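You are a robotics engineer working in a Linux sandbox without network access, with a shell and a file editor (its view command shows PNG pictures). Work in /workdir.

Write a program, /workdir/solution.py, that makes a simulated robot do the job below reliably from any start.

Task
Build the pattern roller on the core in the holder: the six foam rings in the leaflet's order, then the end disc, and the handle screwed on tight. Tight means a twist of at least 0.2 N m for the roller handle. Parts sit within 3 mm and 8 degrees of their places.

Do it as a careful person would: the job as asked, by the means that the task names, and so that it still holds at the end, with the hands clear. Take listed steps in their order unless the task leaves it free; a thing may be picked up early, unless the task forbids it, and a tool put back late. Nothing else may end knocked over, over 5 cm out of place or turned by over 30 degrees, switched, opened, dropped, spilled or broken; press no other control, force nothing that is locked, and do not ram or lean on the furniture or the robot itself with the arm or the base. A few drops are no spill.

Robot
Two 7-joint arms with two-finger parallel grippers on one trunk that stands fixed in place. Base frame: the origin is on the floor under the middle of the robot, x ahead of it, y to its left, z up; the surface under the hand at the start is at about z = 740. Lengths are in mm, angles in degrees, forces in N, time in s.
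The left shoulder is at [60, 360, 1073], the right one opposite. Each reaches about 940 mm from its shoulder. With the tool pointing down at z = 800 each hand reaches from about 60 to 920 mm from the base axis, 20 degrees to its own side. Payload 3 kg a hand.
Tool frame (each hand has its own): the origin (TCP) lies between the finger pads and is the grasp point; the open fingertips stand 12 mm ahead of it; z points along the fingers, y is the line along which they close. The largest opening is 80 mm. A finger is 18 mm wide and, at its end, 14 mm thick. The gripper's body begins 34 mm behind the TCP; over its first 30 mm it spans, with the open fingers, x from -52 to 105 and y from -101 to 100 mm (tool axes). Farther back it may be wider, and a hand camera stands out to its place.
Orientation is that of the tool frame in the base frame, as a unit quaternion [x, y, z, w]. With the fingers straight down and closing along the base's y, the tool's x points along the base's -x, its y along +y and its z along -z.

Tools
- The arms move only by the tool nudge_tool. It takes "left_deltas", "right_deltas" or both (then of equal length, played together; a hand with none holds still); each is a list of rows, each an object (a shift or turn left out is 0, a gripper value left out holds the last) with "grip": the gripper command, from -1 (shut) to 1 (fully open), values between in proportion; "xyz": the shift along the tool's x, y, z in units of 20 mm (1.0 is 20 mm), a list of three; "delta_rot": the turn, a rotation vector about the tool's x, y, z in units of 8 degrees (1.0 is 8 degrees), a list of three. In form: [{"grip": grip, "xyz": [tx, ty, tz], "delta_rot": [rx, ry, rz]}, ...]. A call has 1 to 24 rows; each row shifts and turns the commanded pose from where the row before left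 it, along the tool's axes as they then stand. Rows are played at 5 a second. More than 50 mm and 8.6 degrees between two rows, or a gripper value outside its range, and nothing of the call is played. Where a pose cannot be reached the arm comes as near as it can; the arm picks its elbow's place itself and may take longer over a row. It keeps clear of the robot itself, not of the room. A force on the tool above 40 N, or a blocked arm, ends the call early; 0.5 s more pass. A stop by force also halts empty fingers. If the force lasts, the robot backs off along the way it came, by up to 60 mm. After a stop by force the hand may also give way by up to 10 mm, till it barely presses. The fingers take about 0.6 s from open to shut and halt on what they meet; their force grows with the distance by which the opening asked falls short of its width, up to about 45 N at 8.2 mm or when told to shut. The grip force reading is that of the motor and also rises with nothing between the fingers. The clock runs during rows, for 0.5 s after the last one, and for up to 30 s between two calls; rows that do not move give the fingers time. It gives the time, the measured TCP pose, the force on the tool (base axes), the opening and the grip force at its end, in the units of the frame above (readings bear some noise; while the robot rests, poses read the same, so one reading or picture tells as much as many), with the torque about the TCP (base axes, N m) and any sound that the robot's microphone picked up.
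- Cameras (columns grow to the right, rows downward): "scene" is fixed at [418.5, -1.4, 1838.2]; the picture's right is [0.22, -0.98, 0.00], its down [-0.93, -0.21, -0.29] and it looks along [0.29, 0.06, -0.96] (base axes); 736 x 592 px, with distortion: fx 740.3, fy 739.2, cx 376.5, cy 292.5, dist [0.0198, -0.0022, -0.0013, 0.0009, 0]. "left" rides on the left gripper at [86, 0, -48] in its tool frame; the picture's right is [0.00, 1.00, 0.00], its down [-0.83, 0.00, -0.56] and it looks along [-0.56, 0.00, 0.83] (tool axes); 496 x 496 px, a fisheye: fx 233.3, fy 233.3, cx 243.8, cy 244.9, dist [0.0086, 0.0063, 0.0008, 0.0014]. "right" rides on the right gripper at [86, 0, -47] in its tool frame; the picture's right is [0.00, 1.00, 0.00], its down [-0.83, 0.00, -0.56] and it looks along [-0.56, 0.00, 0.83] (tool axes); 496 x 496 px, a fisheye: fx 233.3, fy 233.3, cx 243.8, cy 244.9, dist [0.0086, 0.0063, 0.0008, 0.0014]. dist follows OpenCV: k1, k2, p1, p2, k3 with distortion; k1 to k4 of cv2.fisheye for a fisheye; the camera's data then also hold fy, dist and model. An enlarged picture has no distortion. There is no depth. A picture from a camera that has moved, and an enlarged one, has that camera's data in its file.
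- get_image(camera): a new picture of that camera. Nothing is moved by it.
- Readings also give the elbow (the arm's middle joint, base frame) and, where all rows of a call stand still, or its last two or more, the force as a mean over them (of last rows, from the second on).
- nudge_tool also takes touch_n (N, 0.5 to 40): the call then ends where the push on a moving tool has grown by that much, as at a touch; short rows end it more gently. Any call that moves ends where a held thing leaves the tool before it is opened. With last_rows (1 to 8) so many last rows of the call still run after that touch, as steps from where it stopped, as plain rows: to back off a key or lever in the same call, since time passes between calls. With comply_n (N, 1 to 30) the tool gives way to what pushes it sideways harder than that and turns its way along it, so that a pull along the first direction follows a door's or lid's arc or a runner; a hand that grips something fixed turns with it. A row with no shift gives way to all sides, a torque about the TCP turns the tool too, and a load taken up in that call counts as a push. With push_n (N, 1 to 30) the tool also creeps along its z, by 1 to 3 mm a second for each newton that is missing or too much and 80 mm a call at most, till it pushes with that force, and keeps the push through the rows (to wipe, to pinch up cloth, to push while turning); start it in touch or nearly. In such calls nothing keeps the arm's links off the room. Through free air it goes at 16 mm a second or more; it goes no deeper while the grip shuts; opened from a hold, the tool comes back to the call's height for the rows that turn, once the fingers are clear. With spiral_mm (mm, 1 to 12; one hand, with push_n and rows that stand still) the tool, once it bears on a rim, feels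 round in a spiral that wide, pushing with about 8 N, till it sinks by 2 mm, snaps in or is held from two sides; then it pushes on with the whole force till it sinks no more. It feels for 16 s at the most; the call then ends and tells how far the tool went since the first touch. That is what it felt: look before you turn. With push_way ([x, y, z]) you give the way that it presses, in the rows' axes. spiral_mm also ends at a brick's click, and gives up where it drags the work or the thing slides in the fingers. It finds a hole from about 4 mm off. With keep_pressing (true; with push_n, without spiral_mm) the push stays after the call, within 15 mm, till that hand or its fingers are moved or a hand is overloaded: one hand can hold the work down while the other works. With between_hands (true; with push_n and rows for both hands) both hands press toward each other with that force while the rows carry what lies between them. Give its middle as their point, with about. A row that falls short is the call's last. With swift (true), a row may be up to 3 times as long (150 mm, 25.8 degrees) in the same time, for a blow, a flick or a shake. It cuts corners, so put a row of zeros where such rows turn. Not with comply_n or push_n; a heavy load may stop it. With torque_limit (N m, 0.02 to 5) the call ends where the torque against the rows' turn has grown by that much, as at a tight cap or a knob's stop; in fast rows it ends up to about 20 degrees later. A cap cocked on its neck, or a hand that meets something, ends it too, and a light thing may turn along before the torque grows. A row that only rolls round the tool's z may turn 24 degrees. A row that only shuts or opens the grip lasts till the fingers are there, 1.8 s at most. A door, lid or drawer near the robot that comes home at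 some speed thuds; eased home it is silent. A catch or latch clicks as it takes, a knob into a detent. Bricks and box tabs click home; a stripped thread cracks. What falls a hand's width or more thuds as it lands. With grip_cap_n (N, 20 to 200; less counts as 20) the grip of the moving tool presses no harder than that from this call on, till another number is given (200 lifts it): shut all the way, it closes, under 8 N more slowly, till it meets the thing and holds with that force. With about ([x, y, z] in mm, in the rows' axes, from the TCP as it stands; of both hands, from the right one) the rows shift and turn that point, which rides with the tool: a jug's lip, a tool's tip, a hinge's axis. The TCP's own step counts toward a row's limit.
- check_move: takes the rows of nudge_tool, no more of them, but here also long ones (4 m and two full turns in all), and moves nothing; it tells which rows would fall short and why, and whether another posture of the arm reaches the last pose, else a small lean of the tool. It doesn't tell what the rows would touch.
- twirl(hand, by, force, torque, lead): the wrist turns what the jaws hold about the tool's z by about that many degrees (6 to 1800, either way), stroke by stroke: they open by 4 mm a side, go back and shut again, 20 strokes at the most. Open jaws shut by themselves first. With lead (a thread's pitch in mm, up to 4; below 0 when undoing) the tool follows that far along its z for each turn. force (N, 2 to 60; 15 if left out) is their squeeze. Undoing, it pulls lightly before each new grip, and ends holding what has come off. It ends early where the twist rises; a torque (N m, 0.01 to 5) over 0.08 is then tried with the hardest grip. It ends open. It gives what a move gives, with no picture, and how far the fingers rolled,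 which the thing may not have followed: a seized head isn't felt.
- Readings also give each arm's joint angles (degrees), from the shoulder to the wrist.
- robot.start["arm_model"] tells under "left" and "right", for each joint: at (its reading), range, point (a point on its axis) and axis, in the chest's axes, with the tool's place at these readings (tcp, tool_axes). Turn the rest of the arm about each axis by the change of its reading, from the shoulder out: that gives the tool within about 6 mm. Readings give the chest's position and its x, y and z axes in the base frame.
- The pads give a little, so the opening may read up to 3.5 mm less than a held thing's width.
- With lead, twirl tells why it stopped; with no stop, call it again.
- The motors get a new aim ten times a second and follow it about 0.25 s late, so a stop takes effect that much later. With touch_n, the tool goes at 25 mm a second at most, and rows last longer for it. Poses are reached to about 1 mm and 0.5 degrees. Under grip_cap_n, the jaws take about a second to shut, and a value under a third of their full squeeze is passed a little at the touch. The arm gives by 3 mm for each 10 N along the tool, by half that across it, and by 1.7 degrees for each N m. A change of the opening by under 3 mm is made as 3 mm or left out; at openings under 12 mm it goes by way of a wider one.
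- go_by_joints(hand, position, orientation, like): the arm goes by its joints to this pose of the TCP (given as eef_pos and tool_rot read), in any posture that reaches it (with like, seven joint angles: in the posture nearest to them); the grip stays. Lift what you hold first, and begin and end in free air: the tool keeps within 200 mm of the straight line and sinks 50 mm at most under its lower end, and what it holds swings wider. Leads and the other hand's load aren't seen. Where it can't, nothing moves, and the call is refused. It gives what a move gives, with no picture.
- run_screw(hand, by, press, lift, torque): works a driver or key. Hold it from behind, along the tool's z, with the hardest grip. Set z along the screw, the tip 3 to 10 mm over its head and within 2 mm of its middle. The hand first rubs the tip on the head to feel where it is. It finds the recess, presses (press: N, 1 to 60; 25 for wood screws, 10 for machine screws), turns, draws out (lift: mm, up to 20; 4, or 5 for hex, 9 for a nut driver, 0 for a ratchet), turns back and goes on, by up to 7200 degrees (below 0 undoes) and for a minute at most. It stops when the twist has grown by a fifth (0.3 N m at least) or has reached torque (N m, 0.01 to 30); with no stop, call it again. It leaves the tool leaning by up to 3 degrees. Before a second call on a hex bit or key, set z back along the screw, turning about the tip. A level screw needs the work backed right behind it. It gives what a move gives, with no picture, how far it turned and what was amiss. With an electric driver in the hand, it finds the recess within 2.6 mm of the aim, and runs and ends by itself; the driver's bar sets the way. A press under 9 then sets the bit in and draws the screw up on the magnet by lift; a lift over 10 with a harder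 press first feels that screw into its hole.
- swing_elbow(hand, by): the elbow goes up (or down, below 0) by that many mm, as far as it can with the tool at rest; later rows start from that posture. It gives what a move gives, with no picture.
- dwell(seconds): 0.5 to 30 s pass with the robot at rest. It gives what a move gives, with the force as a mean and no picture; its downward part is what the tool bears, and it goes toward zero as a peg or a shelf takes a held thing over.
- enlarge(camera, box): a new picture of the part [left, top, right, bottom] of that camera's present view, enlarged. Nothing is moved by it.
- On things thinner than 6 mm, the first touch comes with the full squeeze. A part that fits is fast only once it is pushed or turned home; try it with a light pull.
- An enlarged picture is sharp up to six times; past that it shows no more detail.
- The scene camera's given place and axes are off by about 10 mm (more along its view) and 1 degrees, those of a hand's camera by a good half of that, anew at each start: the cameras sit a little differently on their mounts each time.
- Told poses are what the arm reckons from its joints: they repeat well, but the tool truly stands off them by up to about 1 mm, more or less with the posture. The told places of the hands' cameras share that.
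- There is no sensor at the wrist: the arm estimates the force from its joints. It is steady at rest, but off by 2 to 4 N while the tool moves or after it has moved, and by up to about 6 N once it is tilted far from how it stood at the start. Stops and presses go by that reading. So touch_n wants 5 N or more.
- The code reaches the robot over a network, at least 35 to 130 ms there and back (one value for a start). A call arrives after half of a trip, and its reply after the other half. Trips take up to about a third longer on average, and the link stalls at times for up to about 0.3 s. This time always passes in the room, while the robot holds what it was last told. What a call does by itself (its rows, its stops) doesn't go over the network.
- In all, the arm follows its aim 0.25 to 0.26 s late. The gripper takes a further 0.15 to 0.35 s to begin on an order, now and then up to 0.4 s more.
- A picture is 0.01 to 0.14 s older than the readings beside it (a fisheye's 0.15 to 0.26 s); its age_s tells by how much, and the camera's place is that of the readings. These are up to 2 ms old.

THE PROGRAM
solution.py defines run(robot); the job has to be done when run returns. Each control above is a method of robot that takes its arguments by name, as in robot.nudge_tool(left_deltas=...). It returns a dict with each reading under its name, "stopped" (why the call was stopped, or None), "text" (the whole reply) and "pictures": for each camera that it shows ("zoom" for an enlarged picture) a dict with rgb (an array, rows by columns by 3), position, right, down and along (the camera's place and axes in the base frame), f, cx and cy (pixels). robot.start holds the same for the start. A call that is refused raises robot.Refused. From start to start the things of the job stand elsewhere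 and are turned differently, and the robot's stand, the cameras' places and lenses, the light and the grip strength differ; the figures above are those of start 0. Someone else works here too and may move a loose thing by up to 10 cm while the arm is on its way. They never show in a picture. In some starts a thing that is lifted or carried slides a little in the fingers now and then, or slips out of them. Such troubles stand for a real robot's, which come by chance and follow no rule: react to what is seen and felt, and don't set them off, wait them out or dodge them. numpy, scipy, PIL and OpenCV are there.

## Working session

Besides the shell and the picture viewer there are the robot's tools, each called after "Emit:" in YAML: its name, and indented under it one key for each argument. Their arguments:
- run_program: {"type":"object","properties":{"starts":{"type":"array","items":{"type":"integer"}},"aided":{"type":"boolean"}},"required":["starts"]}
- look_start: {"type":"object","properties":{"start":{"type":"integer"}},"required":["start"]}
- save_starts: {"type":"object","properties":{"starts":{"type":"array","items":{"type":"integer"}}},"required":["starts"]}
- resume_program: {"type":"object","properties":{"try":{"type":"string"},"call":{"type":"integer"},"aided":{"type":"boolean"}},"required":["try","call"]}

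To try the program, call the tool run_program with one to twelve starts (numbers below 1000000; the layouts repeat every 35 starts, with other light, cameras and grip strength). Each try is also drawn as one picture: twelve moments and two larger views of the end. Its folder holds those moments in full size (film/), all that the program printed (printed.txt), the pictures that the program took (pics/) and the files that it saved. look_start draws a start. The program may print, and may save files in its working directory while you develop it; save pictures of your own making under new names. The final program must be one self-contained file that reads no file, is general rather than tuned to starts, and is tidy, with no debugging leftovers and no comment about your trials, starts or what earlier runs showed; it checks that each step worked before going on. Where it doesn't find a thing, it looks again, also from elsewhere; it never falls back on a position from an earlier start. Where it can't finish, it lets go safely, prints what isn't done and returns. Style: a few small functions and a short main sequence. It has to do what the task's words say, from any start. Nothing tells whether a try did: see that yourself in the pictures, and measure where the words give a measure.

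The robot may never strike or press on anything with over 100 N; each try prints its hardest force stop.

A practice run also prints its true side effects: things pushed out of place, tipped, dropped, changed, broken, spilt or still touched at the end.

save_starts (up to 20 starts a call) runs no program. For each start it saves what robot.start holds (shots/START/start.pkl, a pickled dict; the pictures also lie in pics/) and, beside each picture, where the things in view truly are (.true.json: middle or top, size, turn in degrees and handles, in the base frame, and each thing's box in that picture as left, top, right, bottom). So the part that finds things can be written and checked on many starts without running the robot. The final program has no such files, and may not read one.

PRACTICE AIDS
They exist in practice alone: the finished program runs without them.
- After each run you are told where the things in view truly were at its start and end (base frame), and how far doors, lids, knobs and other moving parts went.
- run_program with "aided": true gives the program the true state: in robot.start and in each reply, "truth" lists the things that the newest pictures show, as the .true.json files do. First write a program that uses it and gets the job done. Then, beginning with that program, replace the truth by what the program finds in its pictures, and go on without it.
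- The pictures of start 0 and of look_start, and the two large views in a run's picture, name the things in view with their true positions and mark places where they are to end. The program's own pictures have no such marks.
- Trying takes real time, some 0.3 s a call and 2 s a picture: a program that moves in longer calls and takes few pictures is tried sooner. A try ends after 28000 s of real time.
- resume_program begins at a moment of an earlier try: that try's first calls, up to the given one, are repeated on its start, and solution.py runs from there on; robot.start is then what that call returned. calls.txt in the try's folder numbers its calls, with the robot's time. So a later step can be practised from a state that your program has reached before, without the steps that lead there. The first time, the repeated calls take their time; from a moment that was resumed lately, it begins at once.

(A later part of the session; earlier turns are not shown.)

```bash
cd /workdir; sed -n 1,480p solution.py
```

```text
"""Builds the pattern roller: six foam rings and the end disc on the core, the handle screwed on.

The hand cameras find the core, and then each part in its turn. After every move they look again,
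so a part that has slipped, fallen or been moved is simply taken up anew.

A pose is [x, y, z, yaw, pitch, roll] in the base frame (mm, degrees). Unturned, a part stands
as it will on the core, and a hand points down with its camera on the side toward the robot.
"""
import itertools
from collections import namedtuple

import cv2
import numpy as np
from scipy import ndimage
from scipy.linalg import null_space
from scipy.sparse.csgraph import dijkstra
from scipy.spatial import ConvexHull
from scipy.spatial.distance import cdist
from scipy.spatial.transform import Rotation

TABLE, STUD_TOP, TRAVEL = 740., 957., 1080.
SHOULDER = {'left': np.array([60., 360, 1073]), 'right': np.array([60., -360, 1073])}
TIGHT = .4          # N m; the wrist's reading is rough, so this is well over the 0.2 needed
ROUNDS = 50         # of looking and handling, at the most
UP, RISE, TURN = np.eye(3)[2], np.eye(6)[2], np.eye(6)[3]
HOVER = 60 * RISE
TO_TOOL = np.diag([-1., 1, -1])
RANDOM = np.random.default_rng(0)


class Stuck(Exception):
    """The job cannot go on."""


# ---------------------------------------------------------------- geometry

def unit(vectors):
    return vectors / np.linalg.norm(vectors, axis=-1, keepdims=True)


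def frame(poses):
    """The axes of each pose, as the columns of a matrix."""
    return Rotation.from_euler('ZYX', np.asarray(poses)[..., 3:], degrees=True).as_matrix()


def placed(points, poses):
    return points @ np.swapaxes(frame(poses), -1, -2) + poses[..., None, :3]


def at_height(pose, z):
    return np.r_[pose[:2], z, pose[3:]]


def moved_with(hand, part, goal):
    """Where a hand that holds a part comes to be when the part goes to the goal."""
    offset = frame(goal) @ ((hand[:3] - part[:3]) @ frame(part))
    return np.concatenate([goal[..., :3] + offset, hand[3:] + goal[..., 3:] - part[3:]], axis=-1)


def change(start, end):
    """What leads from one pose to the other, with each angle the short way round."""
    way = end - start
    return np.concatenate([way[..., :3], (way[..., 3:] + 180) % 360 - 180], axis=-1)


def apart(start, end):
    return np.linalg.norm(change(start, end), axis=-1)


def steps_between(start, end, step):
    way = change(start, end)
    count = max(np.linalg.norm(way[:3]) / step, np.linalg.norm(way[3:]) / 6)
    return np.linspace(start, start + way, 2 + int(count))[1:]


def bearing(vector):
    return np.degrees(np.arctan2(vector[1], vector[0]))


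def box(xs, ys, zs):
    return np.array(list(itertools.product(xs, ys, zs)), float)


def prism(sides, radius, *heights):
    angles = (np.arange(sides) + .5) * 2 * np.pi / sides
    return np.array([(radius * np.cos(a), radius * np.sin(a), z) for a in angles for z in heights])


def balls(radius, corner, *edges):
    """Rows of [x, y, z, radius] that fill what the edges span from the corner."""
    points = np.array([corner], float)
    for edge in np.array(edges, float):
        shares = np.linspace(0, 1, 2 + int(np.linalg.norm(edge) / radius))
        points = (points[:, None] + shares[:, None] * edge).reshape(-1, 3)
    return np.c_[points, np.full(len(points), radius)]


def placed_balls(body, pose):
    return np.c_[placed(body[:, :3], pose), body[:, 3]]


# ---------------------------------------------------------------- the things

# A colour is the logarithm of red, green and blue, less their mean.
COLOURS = {'teal': (-.21, .11, .11), 'pale': (.02, .01, -.03), 'wood': (.26, .05, -.3),
           'red': (.69, -.33, -.36), 'orange': (.65, -.04, -.6), 'yellow': (.48, .32, -.78),
           'green': (-.23, .4, -.16), 'blue': (-.44, -.04, .5), 'purple': (.02, -.32, .31)}
DARK = np.full(3, -1 / 3)

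# A shape is a list of convex solids: their corners, and how they stand out from what lies around.
# A part is gripped that far over its middle, let go at one height and seated at the other.
# The slack is how far short of that it may stop when let go, at the first try and at the last.
Part = namedtuple('Part', 'name colour shape width gap height grip release seat slack')


def tint(colour):
    return unit(np.subtract(COLOURS[colour], COLOURS['teal']))


def holed_part(name, colour, radius, height, seat, slack):
    top, hole, width = height / 2, DARK - tint(colour) / 2, 2 * radius + 1
    shape = [(prism(24, radius, -top, top), tint(colour)),
             (prism(4, 13.1, top), hole), (prism(4, 12, top - 1), hole)]
    return Part(name, colour, shape, width, width + 20, height, 0, max(seat, 927), seat, slack)


# The rings as steps 2 to 7 of the kit's leaflet show them, from the collar up.
LEAFLET_ORDER = ('red', 'orange', 'yellow', 'green', 'blue', 'purple')
RINGS = [holed_part(f'{colour} ring', colour, 24.3, 18, 837 + 18 * level, (12, 16))
         for level, colour in enumerate(LEAFLET_ORDER)]
DISC = holed_part('end disc', 'wood', 23.3, 10, 941, (1.5, 9))
HEXAGON = [(np.vstack([prism(6, 15, -33, 33), prism(6, 13, -35, 35)]), tint('wood'))]
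HANDLE = Part('handle', 'wood', HEXAGON, 28, 48, 70, 22, 986, 981, (2.5, 2.5))
PARTS = [*RINGS, DISC, HANDLE]
PLATE = [(box((-40, 40), (-55, 55), (0, 7)), tint('wood'))]
SHAFT = [(box((-8, 8), (-8, 8), (140, 201)), tint('wood'))]
PADS = [(np.vstack([box((-9, 9), (40.3 * side, 48.8 * side), (4.9, -8.8)),
                    box((-5.5, 5.5), (40.3 * side, 48.8 * side), (-11.8,))]), DARK)
        for side in (-1, 1)]

# The arm is made of rounded boxes: their middle, their half sizes, and a radius added all round.
HAND = np.array([(0, 0, 71, 12, 93, 29, 8), (36, 0, 62, 12, 12, 14, 4),
                 (-92, 0, 65, 14, 16, 16, 3), (-50, 0, 92, 24, 10, 12, 6),
                 (0, 45, 130, 26, 33, 8, 12), (0, 0, 195, 0, 0, 58, 45)])
WRIST = np.array([(44, 0, 0, 44, 0, 0, 48), (0, -38, 0, 0, 38, 0, 48)])
FOREARM = np.array([(-130, -38, 0, 130, 38, 0, 48)])
LEAFLET = balls(14, (12, -198, 0), (130, 0, 256), (0, 396, 0))


def core_body(core, part):
    """Holder and core, with the rings that go on before the part."""
    return placed_balls(np.vstack([
        balls(8, (-33, -48, 0), (66, 0, 0), (0, 96, 0)), balls(33, (0, 0, 5), (0, 0, 35)),
        balls(27, (0, 0, 50), (0, 0, 26)), balls(10, (0, 0, 90), (0, 0, 104)),
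        balls(5, (0, 0, 205), (0, 0, 8)),
        *[(0, 0, ring.seat - TABLE - 3, 33) for ring in RINGS if ring.seat < part.seat]]), core)


# ---------------------------------------------------------------- seeing

VIEW = 'right', 'down', 'along'
CELL = 4.
GRID = box(np.arange(150, 1250, CELL), np.arange(-850, 850, CELL), [TABLE]).reshape(275, -1, 3)


def project(picture, points):
    """The pixels at which the points show."""
    local = (points - picture['position']) @ np.array([picture[name] for name in VIEW]).T
    off_axis = np.hypot(local[..., 0], local[..., 1]) + 1e-9
    angle = np.arctan2(off_axis, local[..., 2])
    if picture.get('model') == 'fisheye':
        bent = angle * np.polyval([*picture['dist'][::-1], 1], angle ** 2)
    else:
        bent = np.tan(np.minimum(angle, 1.5))
    focal = picture['f'], picture.get('fy', picture['f'])
    return local[..., :2] * (bent / off_axis)[..., None] * focal + (picture['cx'], picture['cy'])


def sample(picture, image, points):
    """What the image shows at a two-dimensional array of points in the room."""
    return cv2.remap(image, np.float32(project(picture, points)), None, cv2.INTER_LINEAR)


def logged(picture):
    return np.log(cv2.GaussianBlur(np.float32(picture['rgb']), (0, 0), .7) + 10)


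def colour_maps(picture, points):
    """For each colour, which of the points show it."""
    seen = sample(picture, logged(picture), points)
    offsets = (seen - seen.mean(-1, keepdims=True))[..., None, :] - list(COLOURS.values())
    nearest = np.linalg.norm(offsets, axis=-1).argmin(-1)
    return {colour: nearest == index for index, colour in enumerate(COLOURS)}


def outline(corners, eye, count=40):
    """Points around a convex solid as seen from the eye, and the directions into it."""
    rays = corners - eye
    middle = rays.mean(0)
    rim = corners[ConvexHull(rays @ null_space([middle]) / (rays @ middle)[:, None]).vertices]
    edges = np.roll(rim, -1, 0) - rim
    ends = np.r_[0, np.cumsum(np.linalg.norm(edges, axis=1))]
    steps = np.interp((np.arange(count) + .5) / count, ends / ends[-1], range(len(ends)))
    points = rim[steps.astype(int)] + steps[:, None] % 1 * edges[steps.astype(int)]
    normals = unit(np.cross(edges[steps.astype(int)], points - eye))
    return np.stack([points, normals * np.sign(normals @ middle)[:, None]])


def fit(picture, shape, pose, spread):
    """Searches around the pose for the one that lays the shape's outline on the picture's edges.

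    Gives that pose and the share of the outline that the picture bears out.
    """
    image, scatter = logged(picture), np.diag(np.square(spread))
    tints = np.repeat([solid_tint for _, solid_tint in shape], 40, axis=0)
    pixel = np.linalg.norm(pose[:3] - picture['position']) / picture['f']
    for width in np.geomspace(max(*spread[:3], 3), 1.2 * pixel, 20):
        poses = np.vstack([pose, RANDOM.multivariate_normal(pose, scatter, 200)])
        eye = (picture['position'] - pose[:3]) @ frame(pose)
        points, inward = np.hstack([outline(corners, eye) for corners, _ in shape])
        inner, outer = (sample(picture, image, placed(points + side * inward, poses))
                        for side in (width, -width))
        contrast = ((inner - outer) * tints).sum(-1)
        best = poses[np.argsort(np.arcsinh(10 * contrast).sum(1))[-25:]]
        pose, scatter = best.mean(0), .3 * scatter + np.cov(best.T)
    return pose, np.mean(contrast[0] > .06)


def best_fit(fits):
    return max(fits, key=lambda found: found[1], default=(None, 0))


def fit_plate(picture, near, turn):
    """Fits the holder's plate from several places, since a ring beside it can mislead one fit."""
    return best_fit(fit(picture, PLATE, near + np.r_[shift, 0, 0, 0], (7, 7, 0, turn, 0, 0))
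                    for shift in box(*[(0, -20, 20)] * 2, [0]))


def blobs(picture, core):
    """Colour and place of every small thing that the picture shows on the table."""
    covered = np.zeros(picture['rgb'].shape[:2], np.float32)
    for corners in (box((-46, 46), (-61, 61), (0, 12)), prism(12, 36, 0, 215)):
        rim = cv2.convexHull(np.int32(project(picture, placed(corners, core))))
        cv2.fillConvexPoly(covered, rim, 1)
    points = GRID + 10 * UP
    maps, clear = colour_maps(picture, points), sample(picture, covered, points) < .5
    for colour in ('wood', *LEAFLET_ORDER):
        labels, count = ndimage.label(ndimage.uniform_filter(1. * (maps[colour] & clear), 6) > .5)
        for blob in (labels == label for label in range(1, count + 1)):
            if 300 < blob.sum() * CELL ** 2 < 7000:
                around = ndimage.binary_dilation(blob, iterations=8) & ~blob & clear
                if maps['teal'][around].mean() > .3:
                    yield colour, points[blob].mean(0)


def leaflet_pose(bare):
    """The leaflet's foot cuts a square notch, 420 mm wide, into the bare table."""
    offsets = box(*[np.arange(-70, 71) * CELL] * 2, [0])
    scores = []
    for yaw in range(0, 360, 2):
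        back, side, _ = (offsets @ frame([0, 0, 0, yaw, 0, 0])).T
        inside, near = ((-rim < back) & (back < 150) & (abs(side) < 210 + rim) for rim in (0, 30))
        kernel = (near & ~inside) / np.sum(near & ~inside) - inside / np.sum(inside)
        match = cv2.filter2D(np.float32(bare), -1, kernel.reshape(141, 141),
                             borderType=cv2.BORDER_CONSTANT)
        scores.append((match.max(), *GRID.reshape(-1, 3)[match.argmax()], yaw, 0, 0))
    return np.array(max(scores)[1:])


def core_guess(pictures):
    """The spot over which the pictures show wood all the way up."""
    votes = sum(1 * colour_maps(picture, GRID + height * UP)['wood']
                for picture in pictures for height in range(0, 200, 20))
    return np.r_[GRID.reshape(-1, 3)[ndimage.uniform_filter(1. * votes, 3).argmax()], 0, 0, 0]


# ---------------------------------------------------------------- the arms

Posture = namedtuple('Posture', 'reach joints wrist wrist_axes forearm_axes')
UPPER_ARM, LOWER_ARM, HAND_LENGTH, WRIST_OFFSET = 327, 393, 207, 88
LOOKOUTS = np.array([[450., 400, 1160, -40, -20, 0], [640, 330, 1120, -60, -5, 0],
                     [420, 240, 1150, 0, -12, 0], [560, 480, 1150, -110, -12, 0]])


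def link_angles(to_wrist):
    """The shoulder's angle and the forearm's slope (rad), allowing for the elbow's offset."""
    span = np.linalg.norm(to_wrist, axis=1)
    drop = np.arcsin(-to_wrist[:, 2] / span)
    at_shoulder, at_wrist = (
        np.arccos(np.minimum(1, (span ** 2 + near ** 2 - far ** 2) / (2 * near * span)))
        for near, far in ((UPPER_ARM, LOWER_ARM), (LOWER_ARM, UPPER_ARM)))
    return drop - at_shoulder + 1.32, drop + at_wrist + .21


def axes_of(x, y):
    return np.stack([x, unit(y), np.cross(x, unit(y))], axis=-1)


def posture(side, poses):
    """How the arm stands at each of the hand poses when its elbow is up.

    The reach is what is left of the arm's length or of a joint's range, whichever is less.
    """
    shoulder, hand, outward = SHOULDER[side], frame(poses), np.sign(SHOULDER[side][1])
    wrist = top = poses[:, :3] + HAND_LENGTH * hand[..., 2]
    for share in (1, .5, .5, .5, .5, .5):
        to_wrist = wrist - shoulder
        level, (upper, slope) = unit(to_wrist * [1, 1, 0]), link_angles(to_wrist)
        forearm = level * np.cos(slope)[:, None] - UP * np.sin(slope)[:, None]
        hinge = np.cross(hand[..., 2], forearm)
        ahead = np.cross(unit(hinge), hand[..., 2])
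        wrist = wrist + share * (top - WRIST_OFFSET * ahead - wrist)
    span, across = np.linalg.norm(to_wrist, axis=1), np.cross(level, hinge)[:, 2]
    roll = np.arctan2(-hinge[:, 2] / np.cos(slope), across) * outward
    bend = np.arccos(-np.sum(forearm * hand[..., 2], axis=1))
    twist = (225 - bearing(np.einsum('ni,nij->jn', ahead, hand)) * outward) % 360 - 225
    between = np.degrees([upper, 0 * upper, slope - upper + np.pi / 2, roll, bend])
    joints = np.c_[-bearing(level.T) * outward, between.T, twist]
    reach = np.min([717 - span, span - 330, twist + 203, 113 - twist, 40 * across - 6], axis=0)
    return Posture(reach, joints, wrist, axes_of(ahead, hinge), axes_of(forearm, hinge))


def rows_along(poses):
    """The rows that take the tool from the first pose through the others."""
    axes, shifts = frame(poses) @ TO_TOOL, np.diff(poses[:, :3], axis=0)
    turns = Rotation.from_matrix(axes[:-1].swapaxes(1, 2) @ axes[1:]).as_rotvec(degrees=True)
    return [{'xyz': list(shift @ tool / 20), 'delta_rot': list(turn / 8)}
            for shift, tool, turn in zip(shifts, axes, turns)]


class Arm:
    """One arm with its fingers and its camera."""

    def __init__(self, robot, side):
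        self.robot, self.side, self.tried = robot, side, []
        self.camera_shift, self.camera_turn = np.zeros(3), np.eye(3)
        self.note(robot.start)

    def note(self, reply):
        self.stopped, self.gap = reply['stopped'], reply[f'{self.side}_finger_gap']
        self.squeeze = reply[f'{self.side}_gripper_force']
        axes = Rotation.from_quat(reply[f'{self.side}_tool_rot']).as_matrix() @ TO_TOOL
        angles = Rotation.from_matrix(axes).as_euler('ZYX', degrees=True)
        self.pose = np.r_[reply[f'{self.side}_eef_pos'], angles]

    def nudge(self, rows, **options):
        self.note(self.robot.nudge_tool(**{f'{self.side}_deltas': rows}, **options))

    def move(self, *poses, step=45, **options):
        """Goes straight from pose to pose, and tells whether it got there."""
        way = [self.pose]
        for pose in (*poses, poses[-1]):
            way.extend(steps_between(way[-1], pose, step))
        for first in range(0, len(way) - 1, 20):
            leg = np.array(way[first:first + 21])
            self.nudge(rows_along(leg), **options)
            if self.stopped or apart(self.pose, leg[-1]) > 15:
                return False
        return True

    def feel(self, *poses, force=8):
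        """Goes slowly along the poses or to a touch, and tells whether it came near the last."""
        self.move(*poses, step=20, touch_n=force)
        return np.linalg.norm((self.pose - poses[-1])[:3]) < 3.5

    def probe(self, start, depth):
        """Goes to the start and from there gently down to a touch."""
        self.move(at_height(self.pose, start[2]), start)
        self.move(start, start - depth * RISE, step=2, touch_n=10)

    def high_over(self, pose):
        """The pose lifted above all things, and drawn in where that is out of reach."""
        pose = at_height(pose, max(pose[2], TRAVEL))
        for _ in range(12):
            if posture(self.side, pose[None]).reach < 4 and pose[0] > 550:
                pose[:2] += 5 * unit(SHOULDER[self.side][:2] - pose[:2])
        return pose

    def swing(self, pose, may_detour=True):
        """Goes by the joints, to a posture with the elbow up and so well away from the room."""
        turn = Rotation.from_matrix(frame(pose) @ TO_TOOL).as_quat()
        try:
            self.note(self.robot.go_by_joints(
                hand=self.side, position=list(pose[:3]), orientation=list(turn),
                like=list(posture(self.side, pose[None]).joints[0])))
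        except self.robot.Refused:
            return may_detour and self.swing(self.lookout(), False) and self.swing(pose, False)
        return not self.stopped

    def travel(self, pose):
        """Goes up, across above all things and down again, and tells whether it got there."""
        leaving, arriving = (at_height(p, max(p[2], 940)) for p in (self.pose, pose))
        return (self.move(leaving, self.high_over(leaving)) and self.swing(self.high_over(pose))
                and self.feel(arriving, pose))

    def tries(self, poses):
        """How often the hand has been sent to about each of the poses for the present part."""
        return np.sum(apart(np.reshape(self.tried, (-1, 6)), poses[..., None, :]) < 25, axis=-1)

    def lookout(self, number=0):
        mirror = np.sign(SHOULDER[self.side][1])
        return LOOKOUTS[number] * [1, mirror, 1, mirror, 1, 1]

    def go_to_lookout(self, number=0):
        pose = self.lookout(number)
        if apart(self.pose, pose) > 15 and not any(self.travel(pose) for _ in range(3)):
            raise Stuck(f'the {self.side} arm is blocked')
        if self.gap < 78:
            self.jaws(80)

    def jaws(self, gap):
        self.nudge([{'grip': gap / 40 - 1}])

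    def holds(self, part):
        return min(abs(self.gap - part.width), abs(self.gap - part.height)) < 7

    def look(self, point=None, radius=0):
        """The camera's whole picture, or an enlarged one of what lies around a point."""
        picture = self.corrected(self.robot.get_image(camera=self.side)['pictures'][self.side])
        if point is None:
            return picture
        half = 1.1 * picture['f'] * radius / np.linalg.norm(point[:3] - picture['position'])
        half, middle = np.clip(half, 30, 150), project(picture, point[:3])
        middle = np.clip(middle, half, picture['rgb'].shape[0] - 1 - half)
        area = [int(edge) for edge in (*middle - half, *middle + half)]
        return self.corrected(self.robot.enlarge(camera=self.side, box=area)['pictures']['zoom'])

    def corrected(self, picture):
        tcp, axes = self.pose[:3], frame(self.pose)
        turn = axes @ self.camera_turn @ axes.T
        position = tcp + turn @ (picture['position'] - tcp - axes @ self.camera_shift)
        return dict(picture, position=position, **{name: turn @ picture[name] for name in VIEW})

    def calibrate(self):
        """Finds the camera's true place and its roll from where it sees the open finger pads."""
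        self.jaws(80)
        for number in range(len(LOOKOUTS)):
            picture, axes = self.look(), frame(self.pose)
            seen, support = fit(picture, PADS, self.pose, (6, 6, 6, .7, 0, .7))
            if support > .85:
                sight = unit(self.pose[:3] - picture['position']) @ axes
                roll = Rotation.from_matrix(frame(seen).T @ axes).as_rotvec() @ sight
                self.camera_shift = (seen - self.pose)[:3] @ axes
                self.camera_turn = Rotation.from_rotvec(roll * sight).as_matrix()
                return
            self.go_to_lookout(number)
        raise Stuck(f'the {self.side} camera does not show its fingers')

    def aim_camera(self, core):
        """Corrects the camera's tilt, which the pads hardly show, by where it sees the holder."""
        picture = self.look(core, 90)
        seen, support = fit_plate(picture, core, 2)
        eye, tcp, axes = picture['position'], self.pose[:3], frame(self.pose)
        shown = eye + unit(seen[:3] - eye) * np.linalg.norm(core[:3] - eye)
        if support > .4:
            turn = Rotation.align_vectors((core[:3] - tcp) @ axes, (shown - tcp) @ axes)[0]
            self.camera_turn = turn.as_matrix() @ self.camera_turn


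# ---------------------------------------------------------------- finding things

GOOD, FAIR = .7, .6     # shares of an outline that a picture bears out
CAUGHT = 947.           # the height of a ring that has caught on top of the shaft
Scene = namedtuple('Scene', 'core part pose obstacles spots')


def stand_back(arms, lookout=0):
    for arm in arms:
        arm.go_to_lookout(lookout)


def nearest_arm(arms, pose):
    return min(arms, key=lambda arm: np.linalg.norm(pose[:3] - SHOULDER[arm.side]))


def find_core(arms):
    for lookout in range(len(LOOKOUTS)):
        stand_back(arms, lookout)
        guess = core_guess([arm.look() for arm in arms])
        arm = nearest_arm(arms, guess)
```

```bash
cd /workdir; sed -n 480,960p solution.py
```

```text
        arm = nearest_arm(arms, guess)
        picture = arm.look(guess, 90)
        core, support = best_fit(fit_plate(picture, guess + yaw * TURN, 25) for yaw in (-60, 0, 60))
        stand_back(arms)
        if support > .45 and (core := measure_core(arm, core)) is not None:
            return core
    raise Stuck('the core was not found')


def measure_core(arm, core):
    """Looks at the core from four sides, so that what the camera has wrong cancels out."""
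    shifts, heading = [], bearing(core[:3] - SHOULDER[arm.side])
    for twist in np.array([90, 0, -90, -180]) * np.sign(SHOULDER[arm.side][1]):
        if arm.travel(np.r_[core[:2], 1020, heading + twist, 0, 0]):
            picture, across = arm.look(core[:3] + 150 * UP, 70), frame(arm.pose)[:, 1]
            plate, support = fit_plate(picture, core, 3)
            shaft, _ = best_fit([(plate, .35), *(fit(picture, SHAFT, plate, (far, far, 0, 0, 0, 0))
                                                 for far in (1.5, 4))])
            if support > .45:
                shifts.append(np.r_[2 * across * (across @ (shaft - core)[:3]), (plate - core)[3:]])
    arm.go_to_lookout()
    return at_height(core + np.mean(shifts, axis=0), TABLE) if len(shifts) == 4 else None


def right_way_round(picture, pose):
    """Turns a lying handle's pose round if the end that faces the camera shows it to be wrong."""
    toward = unit(picture['position'] - pose[:3]) @ frame(pose)[:, 2]
    if abs(toward) < .3:
        return pose
    circles = np.array([prism(12, radius, 35 * np.sign(toward)) for radius in (1.5, 8)])
    middle, around = np.median(sample(picture, logged(picture), placed(circles, pose)).mean(-1), 1)
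    shows_hole = around - middle > .15
    return pose + 180 * TURN if shows_hole == (toward > 0) else pose


def sighted(picture, point, height):
    """Where the camera's line of sight to the point is that high over the table."""
    ray = picture['position'] - point[:3]
    return point[:3] + ray * (TABLE + height - point[2]) / ray[2]


def identify(picture, part, near):
    """The pose of the part that fits best to what shows near the given pose, and how well.

    A ring or disc that does not lie flat has fallen on its edge or on something. It is given
    as raised, and never as a good fit.
    """
    def attempt(shape, height, turn=0, pitch=0, spread=(8, 8, 0, 23, 0, 0)):
        start = np.r_[sighted(picture, near, height), near[3] + turn, pitch, 0]
        return fit(picture, shape, start, spread)

    upright = attempt(part.shape, part.height / 2)
    if upright[1] > GOOD:
        return upright
    if part is HANDLE:
        pose, support = best_fit(attempt(part.shape, 13, turn, -90) for turn in (0, -60, 60))
        return best_fit([upright, (right_way_round(picture, pose), support)])
    if part is DISC and identify(picture, HANDLE, near)[1] > GOOD:
        return None, 0
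    pose, support = attempt(part.shape[:1], part.height / 2 + 9, spread=(8, 8, 5, 0, 12, 12))
    return np.r_[sighted(picture, pose, part.height / 2 + 17), 0, 0, 0], min(support, GOOD - .05)


def free_spots(bare):
    """Places with bare table all around, those between the arms first."""
    clear = CELL * ndimage.distance_transform_edt(ndimage.uniform_filter(1. * bare, 6) > .5)
    spots = GRID[::14, ::14][clear[::14, ::14] > 85]
    return sorted(spots, key=lambda spot: np.hypot(spot[0] - 480, spot[1]))[:8]


def shows(picture, core, part, z):
    """Whether the part's colour shows at that height on the core, on both sides of the shaft."""
    place = np.r_[core[:2], z + part.grip, bearing(picture['position'] - core[:3]), 0, 0]
    aside = part.width / 2 - np.arange(8, 11)
    patch = box([.37 * part.width], [*aside, *-aside], range(-2, 3))
    return colour_maps(picture, placed(patch, place)[None])[part.colour].mean() > .6


def locate(part, sightings):
    """The best fit of the part to one of the blobs of its colour; near views count more."""
    fits = [(*identify(arm.look(point, 70), part, np.r_[point, 0, 0, 0]),
             np.linalg.norm(point - arm.pose[:3]) / 2500)
            for arm, colour, point in sightings if colour == part.colour]
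    return max(fits, key=lambda found: found[1] - found[2], default=(None, 0))[:2]


def loose_things(sightings, part, pose):
    """Balls around everything on the table but the part itself."""
    return [[*point[:2], TABLE + 3, 34 if colour == 'wood' else 28]
            for _, colour, point in sightings
            if colour != part.colour or np.linalg.norm(point[:2] - pose[:2]) > 45]


def survey(arms, core, in_place):
    """Notes which parts are in place, and finds the next one. Gives None if there is none left."""
    bare, others, fits = False, [], []
    for lookout in range(len(LOOKOUTS)):
        stand_back(arms, lookout)
        sightings = []
        if lookout == 0:
            in_place.clear()
        for arm in arms:
            picture, stack = arm.look(), arm.look(at_height(core, 920), 110)
            in_place.update(part.name for part in PARTS if shows(stack, core, part, part.seat))
            fits += [(at_height(core, CAUGHT), FAIR, ring) for ring in RINGS
                     if shows(stack, core, ring, CAUGHT)]
            sightings += [(arm, *blob) for blob in blobs(picture, core)]
            bare = bare | colour_maps(picture, GRID)['teal']
        others += sightings
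        part = next((part for part in PARTS if part.name not in in_place), HANDLE)
        fits.append((*locate(part, sightings), part))
        pose, support, _ = best_fit(found for found in fits if found[2] is part)
        if support > GOOD:
            break
        if len(in_place) == len(PARTS):
            return None
    if support < FAIR:
        raise Stuck(f'the {part.name} was not found')
    stand_back(arms)
    leaflet = placed_balls(LEAFLET, leaflet_pose(bare))
    return Scene(core, part, pose, np.vstack([leaflet, *loose_things(others, part, pose)]),
                 free_spots(bare))


# ---------------------------------------------------------------- planning

Plan = namedtuple('Plan', 'room action gap arm pick put', defaults=[None] * 5)
LEANS = (0, -10, 10, -20, 20, -28, 30, 40, 48)
SWEEPS = (0, -10, 10, -20, 20, -30, 30)
ENOUGH = 8          # mm of room that a move should have


def clearance(boxes, origins, axes, obstacles):
    """For each placing of the rounded boxes, their distance from the obstacles and the table."""
    middles, halves, radii = boxes[:, :3], boxes[:, 3:6], boxes[:, 6]
    local = np.float32((obstacles[:, :3] - origins[:, None]) @ axes).transpose(2, 0, 1).copy()
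    beside = np.inf
    for middle, half, radius in zip(middles.tolist(), halves.tolist(), radii):
        outside = [np.maximum(abs(x - at) - size, 0) for x, at, size in zip(local, middle, half)]
        distances = np.sqrt(sum(x * x for x in outside)) - obstacles[:, 3]
        beside = np.minimum(beside, distances.min(1, initial=np.inf) - radius)
    lowest = origins[:, 2] + (axes[:, 2] @ middles.T - abs(axes[:, 2]) @ halves.T - radii).min(1)
    return np.where(lowest > TABLE + 1, beside, -np.inf)


def room(arm, poses, gap, obstacles):
    """How many mm the arm has to spare at each pose, as to its reach and to things in the way."""
    mirror = np.array([1, np.sign(SHOULDER[arm.side][1]), 1])
    reach, _, wrist, wrist_axes, forearm_axes = posture(arm.side, poses)
    other_hand = arm.lookout()[None, :2] * [1, -1]
    from_other_hand = np.minimum(*(cdist(other_hand, at[:, :2])[0] for at in (poses, wrist))) - 260
    rooms = np.minimum(ENOUGH + reach, from_other_hand).clip(max=22)
    able = (reach > 0) & (from_other_hand > 0)
    if able.any():
        near = obstacles[cdist(obstacles[:, :2], poses[able, :2]).min(1) < 330]
        fingers = np.array([(0, side * (gap / 2 + 7), 11, 9, 7, 21, 0) for side in (-1, 1)])
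        for boxes, origins, axes in ((np.vstack([HAND, fingers]), poses[:, :3], frame(poses)),
                                     (WRIST, wrist, wrist_axes), (FOREARM, wrist, forearm_axes)):
            spare = clearance(boxes, origins[able], axes[able] * mirror, near)
            rooms[able] = np.minimum(rooms[able], spare)
    return np.where(able, rooms, -np.inf)


def best_room(arms, poses, gap, obstacles):
    return max(room(arm, poses, gap, obstacles).max() for arm in arms)


def hands_at(point, yaws, leans, rolls=(0,)):
    """Hand poses whose pads are at the point, or as much higher as keeps them off the table."""
    hands = np.array([(*point, *angles) for angles in box(yaws, leans, rolls)])
    axes = frame(hands)
    hands[:, 2] = np.maximum(hands[:, 2], TABLE + 2 + 9 * (abs(axes[:, 2, 0]) + axes[:, 2, 2]))
    hands[:, :3] += 3 * axes[..., 2]
    return hands


def any_grips(part, pose):
    """Sets of hand poses, the surest first, that take the part well enough to move it aside."""
    if not pose[4]:
        yield hands_at(pose[:3] + part.grip * UP, range(0, 360, 5), LEANS)
        return
    for roll, askew in itertools.product((0, 15), (0, 25)):
        points = placed(box([0], [0], (-part.grip, 0, part.grip)), pose) + .6 * roll * UP
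        yaws = pose[3] + np.array([askew, -askew, 180 + askew, 180 - askew])
        yield np.vstack([hands_at(point, yaws, LEANS, {roll, -roll}) for point in points])


def good_grips(part, pose):
    """Hand poses from which the part can go on the core, or a lying handle be stood up."""
    if pose[4]:
        return hands_at(pose[:3] + part.grip * frame(pose)[:, 2], [pose[3]], (-20, -28))
    leans = [0] if part is HANDLE else LEANS
    return hands_at(pose[:3] + part.grip * UP, range(0, 360, 10), leans)


def touches(part, pose):
    """Hand poses with the tip of one wide open finger on the middle of the part's top."""
    top = pose[:3] + (part.height / 2 + 8) * UP
    hands = hands_at(top, range(0, 360, 5), range(-36, 61, 4), range(-24, 25, 8))
    to_finger = np.c_[44 * frame(hands)[..., 1], 0 * hands[:, 3:]]
    return np.vstack([hands + to_finger, hands - to_finger])


def drawbacks(arms, part, places, obstacles):
    """For each place, how much less room than at the best it leaves for a good grip."""
    rooms = [best_room(arms, good_grips(part, place), part.gap, obstacles) for place in places]
    rooms = np.clip(rooms, -30, None)
    return rooms.max(initial=-30) - rooms


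def places_to_slide_to(arms, part, pose, obstacles):
    """Places on the roomiest way to where the part can be gripped, and what is then still to go."""
    def leeway(place):
        return min(cdist([place[:3]], obstacles[:, :3])[0] - obstacles[:, 3]) - part.width / 2

    shifts = box(*[range(-120, 121, 20)] * 2, [0])
    places, here = pose + np.c_[shifts, 0 * shifts], len(shifts) // 2
    lengths, hands = cdist(shifts, shifts), touches(part, pose)[::11] - pose
    rooms = [best_room(arms, hands + place, 80, obstacles) if leeway(place) > 5 else -40
             for place in places]
    toil = np.where(lengths < 30, lengths * np.clip(ENOUGH - np.array(rooms), 1, 99), 0)
    ends = np.flatnonzero(drawbacks(arms, part, places, obstacles) < 12)
    to_go = 2 * np.sqrt(dijkstra(toil, indices=ends, min_only=True))
    useful = [index for index in np.flatnonzero(to_go < max(to_go[here], 1))
              if 0 < lengths[here, index] < 85 and min(leeway(pose) - 1, 5)
              < min(map(leeway, steps_between(pose, places[index], 15)))]
    return places[useful], to_go[useful] - to_go[useful].min(initial=np.inf)


def worth(arm, picks, rooms):
    """Room counts most, then a grip not yet tried, an upright hand, and little to turn."""
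    as_it_stands = np.linalg.norm(change(arm.pose, picks)[..., 3:], axis=-1) < 6
    effort = 10 * arm.tries(picks) + .15 * abs(picks[..., 4]) + .02 * abs(change(0, picks)[..., 3])
    return np.where(rooms < ENOUGH, 8 * (rooms - ENOUGH) - 25, rooms) + 6 * as_it_stands - effort


def best_plan(arms, action, gap, pose, picks, at_pick, ways, at_put, costs=0):
    """The best of the picks, with the best of the ways that the part may go."""
    options, best, best_value = [], Plan(-np.inf), -np.inf
    if not ways:
        return best
    for arm in arms:
        rooms = np.concatenate([room(arm, picks[first:first + 2000], gap, at_pick)
                                for first in range(0, len(picks), 2000)])
        values = worth(arm, picks, rooms) - RANDOM.random(len(picks))
        options += zip(values, itertools.repeat(arm), picks)
    for value, arm, pick in sorted(options, key=lambda option: -option[0])[:300]:
        if value <= best_value + 3:
            break
        way_up = np.linspace(pick, at_height(pick, 940), 5)
        hands = moved_with(pick, pose, np.vstack(ways))
        rooms = room(arm, hands, gap, at_put).reshape(len(ways), -1).min(1)
        rooms = np.minimum(rooms, room(arm, way_up, gap, at_pick).min())
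        puts = hands.reshape(len(ways), -1, 6)[:, -1]
        effort = 10 * arm.tries(puts) + .01 * abs(change(0, puts)[:, 3])
        values = worth(arm, pick, rooms) - effort - costs
        if values.max() > best_value:
            index, best_value = values.argmax(), values.max()
            best = Plan(rooms[index], action, gap, arm, pick, puts[index])
    return best


def ways_down(goals):
    return [(goal + HOVER, goal) for goal in goals]


def moves(arms, scene):
    """Plans for the part's next move, the most useful first."""
    def on_table(height, *tilt):
        return [np.r_[spot[:2], height, yaw, tilt]
                for spot in scene.spots for yaw in range(0, 360, 30)]

    core, part, pose = scene[:3]
    picks, around = good_grips(part, pose), np.vstack([scene.obstacles, core_body(core, part)])
    goals, costs = on_table(pose[2], *pose[4:]), 0
    if pose[4]:
        ways = ways_down(on_table(TABLE + HANDLE.height / 2, 0, 0))
        yield best_plan(arms, move_over, part.gap, pose, picks, around, ways, around)
        costs = drawbacks(arms, part, goals, around)
    elif pose[2] > TABLE + part.height / 2 + 2:
        # A fallen part is taken off whatever it lies on, and let go so tilted that it tips flat.
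        around = around[np.linalg.norm(around[:, :3] - pose[:3], axis=1) > 60]
        goals = on_table(TABLE + part.height / 2 + 27, 25, 25)
    else:
        ways = ways_down(at_height(core, part.release) + yaw * TURN for yaw in range(0, 360, 90))
        yield best_plan(arms, put_on_core, part.gap, pose, picks, around, ways, scene.obstacles)
    for picks in any_grips(part, pose):
        ways = ways_down(goals)
        yield best_plan(arms, move_over, part.gap, pose, picks, around, ways, around, costs)
    if part is not HANDLE:
        goals, costs = places_to_slide_to(arms, part, pose, around)
        ways = [np.linspace(pose, goal + yaw * TURN, 5)[1:] for yaw in SWEEPS for goal in goals]
        costs = np.add.outer(.1 * np.abs(SWEEPS), costs).ravel()
        yield best_plan(arms, drag, 80, pose, touches(part, pose), around, ways, around, costs)


def choose(arms, scene):
    """The first move that has enough room, or else the one that has most."""
    best = Plan(room=-15)
    for plan in moves(arms, scene):
        if plan.room >= ENOUGH:
            return plan
        best = max(best, plan, key=lambda plan: plan.room)
    if best.action is None:
        raise Stuck(f'the {scene.part.name} cannot be reached')
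    return best


# ---------------------------------------------------------------- handling

def close_look(arm, scene):
    """Finds the part from above it, even if an open finger hides it or it has been moved."""
    first = identify(arm.look(scene.pose, 70), scene.part, scene.pose)
    if first[1] > GOOD:
        return first
    arm.jaws(0)
    second = locate(scene.part, [(arm, *blob) for blob in blobs(arm.look(), scene.core)])
    arm.jaws(80)
    return best_fit([first, second])


def approach(arms, scene):
    """Goes over the part and plans anew from close by. Gives the plan and whether it is ready."""
    plan = choose(arms, scene)
    for looks_left in (2, 1, 0):
        arm = plan.arm
        if not arm.travel(plan.pick + HOVER):
            break
        if not looks_left or scene.pose[2] == CAUGHT:
            return plan, True
        pose, support = close_look(arm, scene)
        if support < FAIR:
            break
        shift = np.r_[(pose - scene.pose)[:2], 0, 0, 0, 0]
        if plan.action is drag and np.linalg.norm(shift) < 4:
            return plan._replace(pick=plan.pick + shift, put=plan.put + shift), True
        scene = scene._replace(pose=pose)
        plan = choose(arms, scene)
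        if plan.arm is not arm:
            arm.go_to_lookout()
        elif apart(arm.pose, plan.pick + HOVER) < 25:
            return plan, True
    return plan, False


def take(part, plan):
    """Lowers the hand around the part, and tells whether it then holds it."""
    if not plan.arm.feel(plan.pick + HOVER, plan.pick):
        return False
    plan.arm.jaws(0)
    return plan.arm.holds(part)


def set_down(arm, part, *poses):
    """Lowers the part on to the table, at the first of the hand poses that the arm gets to."""
    pose = next((pose for pose in poses if arm.holds(part) and arm.travel(pose + HOVER)), poses[-1])
    if arm.holds(part):
        arm.feel(at_height(arm.pose, pose[2] - 2))


def search_pattern(part):
    """Small shifts and twists, the smallest first."""
    steps = box(range(-3, 4), range(-3, 4), [0] if part is HANDLE else range(-2, 3))
    order = np.argsort(np.linalg.norm(steps * [1, 1, .9], axis=1))
    return [np.r_[2.1 * x, 2.1 * y, 0, 5 * twist, 0, 0] for x, y, twist in steps[order[:45]]]


def gauge(arm, put):
    """Touches the handle's rim on the stud, to learn how low the hand goes with the stud inside."""
    drop, across = STUD_TOP + HANDLE.height / 2 - HANDLE.release, frame(put)[:, 1]
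    inward = across * np.sign(across @ (SHOULDER[arm.side] - put[:3]))
    arm.probe(put + np.r_[9 * inward + (drop + 14) * UP, 0, 0, 0], 24)
    return arm.pose[2] - drop


def thread_on(arm, part, put):
    """Feels for the way on to the core, and tells whether the part has gone on."""
    home, offsets = gauge(arm, put) if part is HANDLE else put[2], search_pattern(part)
    for offset, slack in zip(offsets, np.linspace(*part.slack, len(offsets))):
        start = at_height(put + offset, arm.pose[2] + 5)
        arm.probe(start, start[2] - home + 6)
        if not arm.holds(part):
            break
        if arm.pose[2] < home + slack:
            return True
    return False


def put_on_core(part, plan):
    """Puts the part on the core, or back on the table if it will not go on."""
    arm = plan.arm
    if take(part, plan) and not (arm.travel(plan.put + HOVER) and thread_on(arm, part, plan.put)):
        set_down(arm, part, plan.pick)


def move_over(part, plan):
    """Carries the part to another place on the table."""
    if take(part, plan):
        set_down(plan.arm, part, plan.put, plan.pick)


def drag(part, plan):
    """Presses a fingertip on the part and slides it over the table."""
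    arm = plan.arm
    arm.feel(plan.pick + HOVER, plan.pick - 10 * RISE)
    if abs(arm.pose[2] - plan.pick[2]) < 7:
        pressing = arm.pose - 3 * RISE
        arm.feel(pressing, at_height(plan.put, pressing[2]), force=25)


def assemble(arms, core, in_place):
    """Looks, and makes the next part's next move, until all are seen in their places."""
    part = None
    for _ in range(ROUNDS):
        scene = survey(arms, core, in_place)
        if scene is None:
            return
        if scene.part is not part:
            part = scene.part
            for arm in arms:
                arm.tried.clear()
        plan, ready = approach(arms, scene)
        plan.arm.tried += [plan.pick, plan.put]
        if ready:
            plan.arm.jaws(plan.gap)
            plan.action(part, plan)
            plan.arm.jaws(plan.gap)
    raise Stuck(f'the {part.name} would not go on')


def screw_tight(arms, core):
    """Turns the handle down its thread, until a fresh grip finds that it turns no further."""
    stand_back(arms)
    arm, turned = nearest_arm(arms, core), 0
    arm.jaws(HANDLE.gap)
    if any(arm.travel(np.r_[core[:2], HANDLE.seat + 28, 0, 0, 0]) for _ in range(3)):
        for _ in range(8):
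            arm.feel(np.r_[core[:2], arm.pose[2:4], 0, 0])
            reply = arm.robot.twirl(hand=arm.side, by=1800, force=20, torque=TIGHT, lead=1.25)
            arm.note(reply)
            turned += reply['fingers rolled']
            hard = any(words in (arm.stopped or '') for words in ('rose to the torque', 'too hard'))
            if hard and reply['fingers rolled'] < 200 and turned > 1080:
                return
    raise Stuck('the handle does not get tight')


def give_up(arms, in_place, trouble):
    """Sets down whatever a hand still holds, lifts the hands clear and says what is left to do."""
    for arm in arms:
        if arm.squeeze > 10 and arm.gap > 3:
            arm.feel(at_height(arm.pose, TABLE + 13))
            arm.jaws(80)
        arm.move(arm.high_over(arm.pose))
    steps = [f'putting on the {part.name}' for part in PARTS if part.name not in in_place]
    print(f'Stopped: {trouble}. Not done: {", ".join([*steps, "tightening the handle"])}.')


def run(robot):
    arms, in_place = [Arm(robot, side) for side in SHOULDER], set()
    try:
        for arm in arms:
            arm.calibrate()
        core = find_core(arms)
        for arm in arms:
            arm.aim_camera(core)
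        assemble(arms, core, in_place)
        screw_tight(arms, core)
        stand_back(arms)
    except (Stuck, robot.Refused) as trouble:
        give_up(arms, in_place, trouble)
```

View /workdir/runs/049_start432976/film.png

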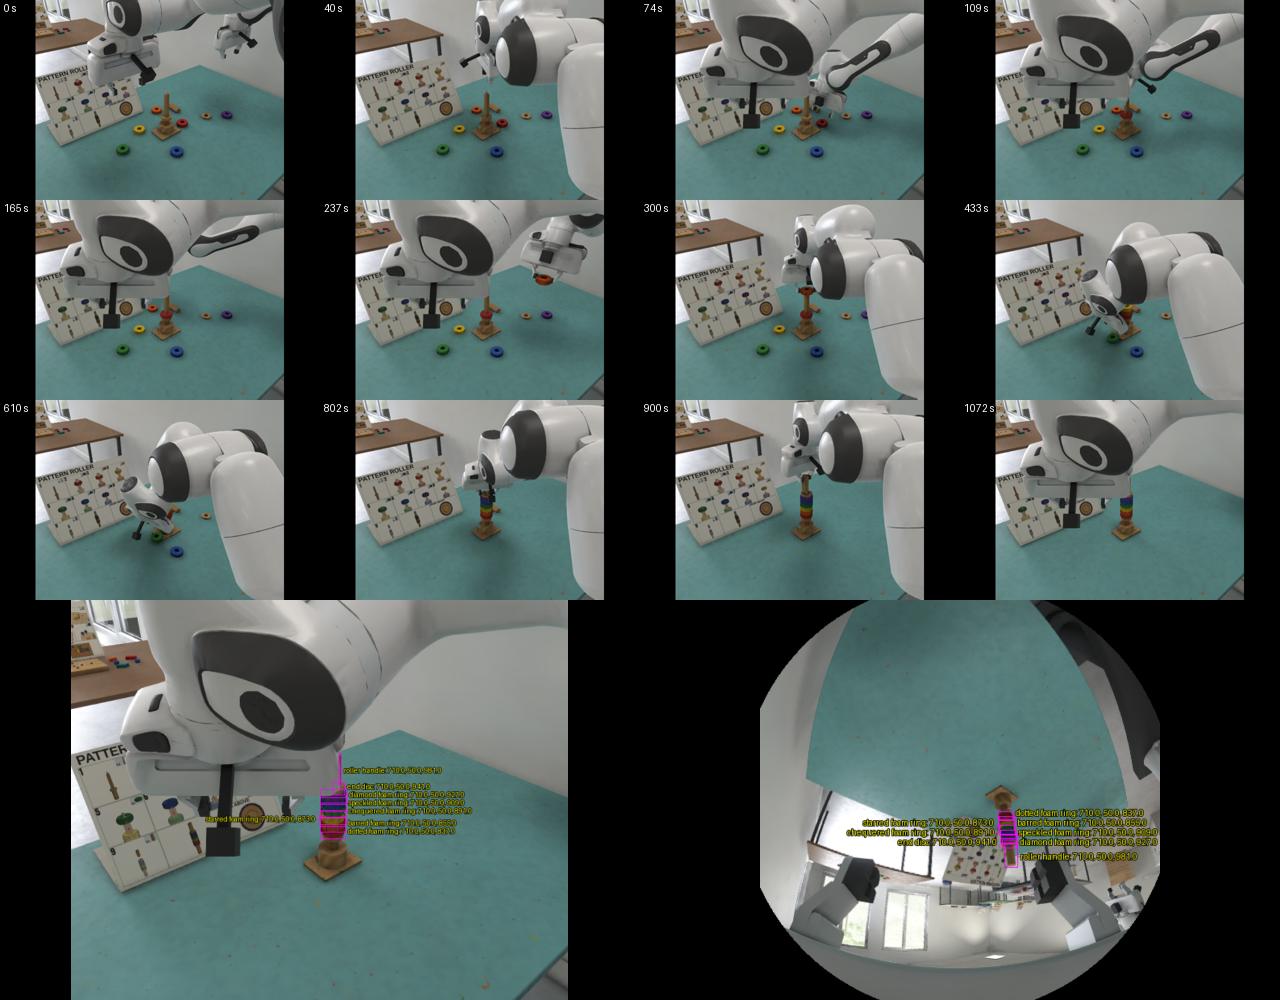

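```bash
cd /workdir; head -c 2500 runs/049_start432976/calls.txt; echo; echo ...; tail -n 12 runs/049_start432976/calls.txt | cut -c1-250; wc runs/049_start*/calls.txt; cat runs/049_start*/printed.txt | head; ls runs/049_start432976/pics | head; ls runs/049_start432976/pics | wc -l
```

```text
1 1.3 s nudge_tool
2 1.4 s get_image
3 2.3 s nudge_tool
4 2.4 s get_image
5 3.7 s nudge_tool
6 6.0 s go_by_joints
7 7.2 s nudge_tool
8 8.4 s nudge_tool
9 10.9 s go_by_joints
10 12.1 s nudge_tool
11 12.2 s get_image
12 12.3 s get_image
13 13.2 s get_image
14 13.3 s enlarge
15 15.4 s nudge_tool
16 19.7 s go_by_joints
17 23.1 s nudge_tool
18 23.2 s get_image
19 23.4 s enlarge
20 25.2 s nudge_tool
21 28.1 s go_by_joints
22 31.5 s nudge_tool
23 31.6 s get_image
24 31.7 s enlarge
25 33.6 s nudge_tool
26 36.5 s go_by_joints
27 39.9 s nudge_tool
28 40.0 s get_image
29 40.1 s enlarge
30 41.9 s nudge_tool
31 44.8 s go_by_joints
32 48.3 s nudge_tool
33 48.4 s get_image
34 48.5 s enlarge
35 50.3 s nudge_tool
36 53.9 s go_by_joints
37 55.1 s nudge_tool
38 55.2 s get_image
39 55.4 s enlarge
40 55.8 s get_image
41 55.9 s enlarge
42 56.3 s get_image
43 56.4 s get_image
44 56.5 s enlarge
45 56.8 s get_image
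46 56.9 s get_image
47 57.0 s enlarge
48 57.2 s get_image
49 57.4 s enlarge
50 57.6 s get_image
51 57.7 s enlarge
52 59.6 s nudge_tool
53 62.4 s go_by_joints
54 73.7 s nudge_tool
55 73.8 s get_image
56 74.0 s enlarge
57 75.2 s nudge_tool
58 78.6 s nudge_tool
59 80.3 s nudge_tool
60 82.9 s nudge_tool
61 85.7 s go_by_joints
62 90.1 s nudge_tool
63 91.3 s nudge_tool
64 95.9 s nudge_tool
65 98.3 s nudge_tool
66 99.5 s nudge_tool
67 102.1 s nudge_tool
68 103.7 s nudge_tool
69 108.1 s nudge_tool
70 109.3 s nudge_tool
71 111.1 s nudge_tool
72 114.1 s go_by_joints
73 115.3 s nudge_tool
74 116.5 s nudge_tool
75 116.7 s get_image
76 116.8 s get_image
77 116.9 s enlarge
78 117.1 s get_image
79 117.2 s get_image
80 117.4 s enlarge
81 117.6 s get_image
82 117.7 s enlarge
83 117.9 s get_image
84 118.0 s enlarge
85 120.0 s nudge_tool
86 123.5 s go_by_joints
87 134.9 s nudge_tool
88 135.0 s get_image
89 135.1 s enlarge
90 140.8 s nudge_tool
91 143.2 s go_by_joints
92 154.3 s nudge_tool
93 154.4 s get_image
94 154.6 s enlarge
95 155.4 s nudge_tool
96 158.9 s nudge_tool
97 161.3 s nudge_tool
98 162.1 s nudge_tool
99 164.5 s nudge_tool
100 167.8 s go_by_joints
101 169.0 s nudge_tool
102 169.1 s get_image
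103 169.3 s get_image
104 169.4 s enlarge
105 169.6 s get_image
106 169.8 s get_image
107 169.9 s enlarge
108 170.1 s get_image
109 170.2 s enlarge
110 170.4 s get_image
111 170.6 s enlarge
112 176.6 s nudge_tool
113 179.9 s go_by_joints
114 190.5 s nudge_tool
115 190.6 s get_image
116 190.7 s enlarge
117 191.6 s nudge_tool
118 195.3 s nudge_tool
119 198.2 s nudge_tool
120 199.0 s nudge_t
...
516 933.2 s go_by_joints
517 937.1 s nudge_tool
518 938.1 s nudge_tool
519 1003.6 s twirl
520 1004.7 s nudge_tool
521 1049.7 s twirl
522 1050.7 s nudge_tool
523 1064.8 s twirl
524 1066.2 s nudge_tool
525 1069.1 s go_by_joints
526 1070.3 s nudge_tool
527 1071.5 s nudge_tool
   360   1440   7897 runs/049_start261468/calls.txt
   324   1296   7085 runs/049_start372204/calls.txt
   527   2108  11660 runs/049_start432976/calls.txt
   341   1364   7469 runs/049_start457249/calls.txt
   391   1564   8605 runs/049_start487303/calls.txt
   409   1636   8980 runs/049_start504187/calls.txt
   387   1548   8495 runs/049_start504910/calls.txt
   348   1392   7623 runs/049_start616885/calls.txt
   327   1308   7153 runs/049_start792404/calls.txt
   420   1680   9258 runs/049_start807124/calls.txt
   379   1516   8305 runs/049_start898887/calls.txt
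   356   1424   7798 runs/049_start950899/calls.txt
  4569  18276 100328 total
000_left.json
000_left.png
000_right.json
000_right.png
000_scene.json
000_scene.png
002_left.json
002_left.png
004_right.json
004_right.png
440
```

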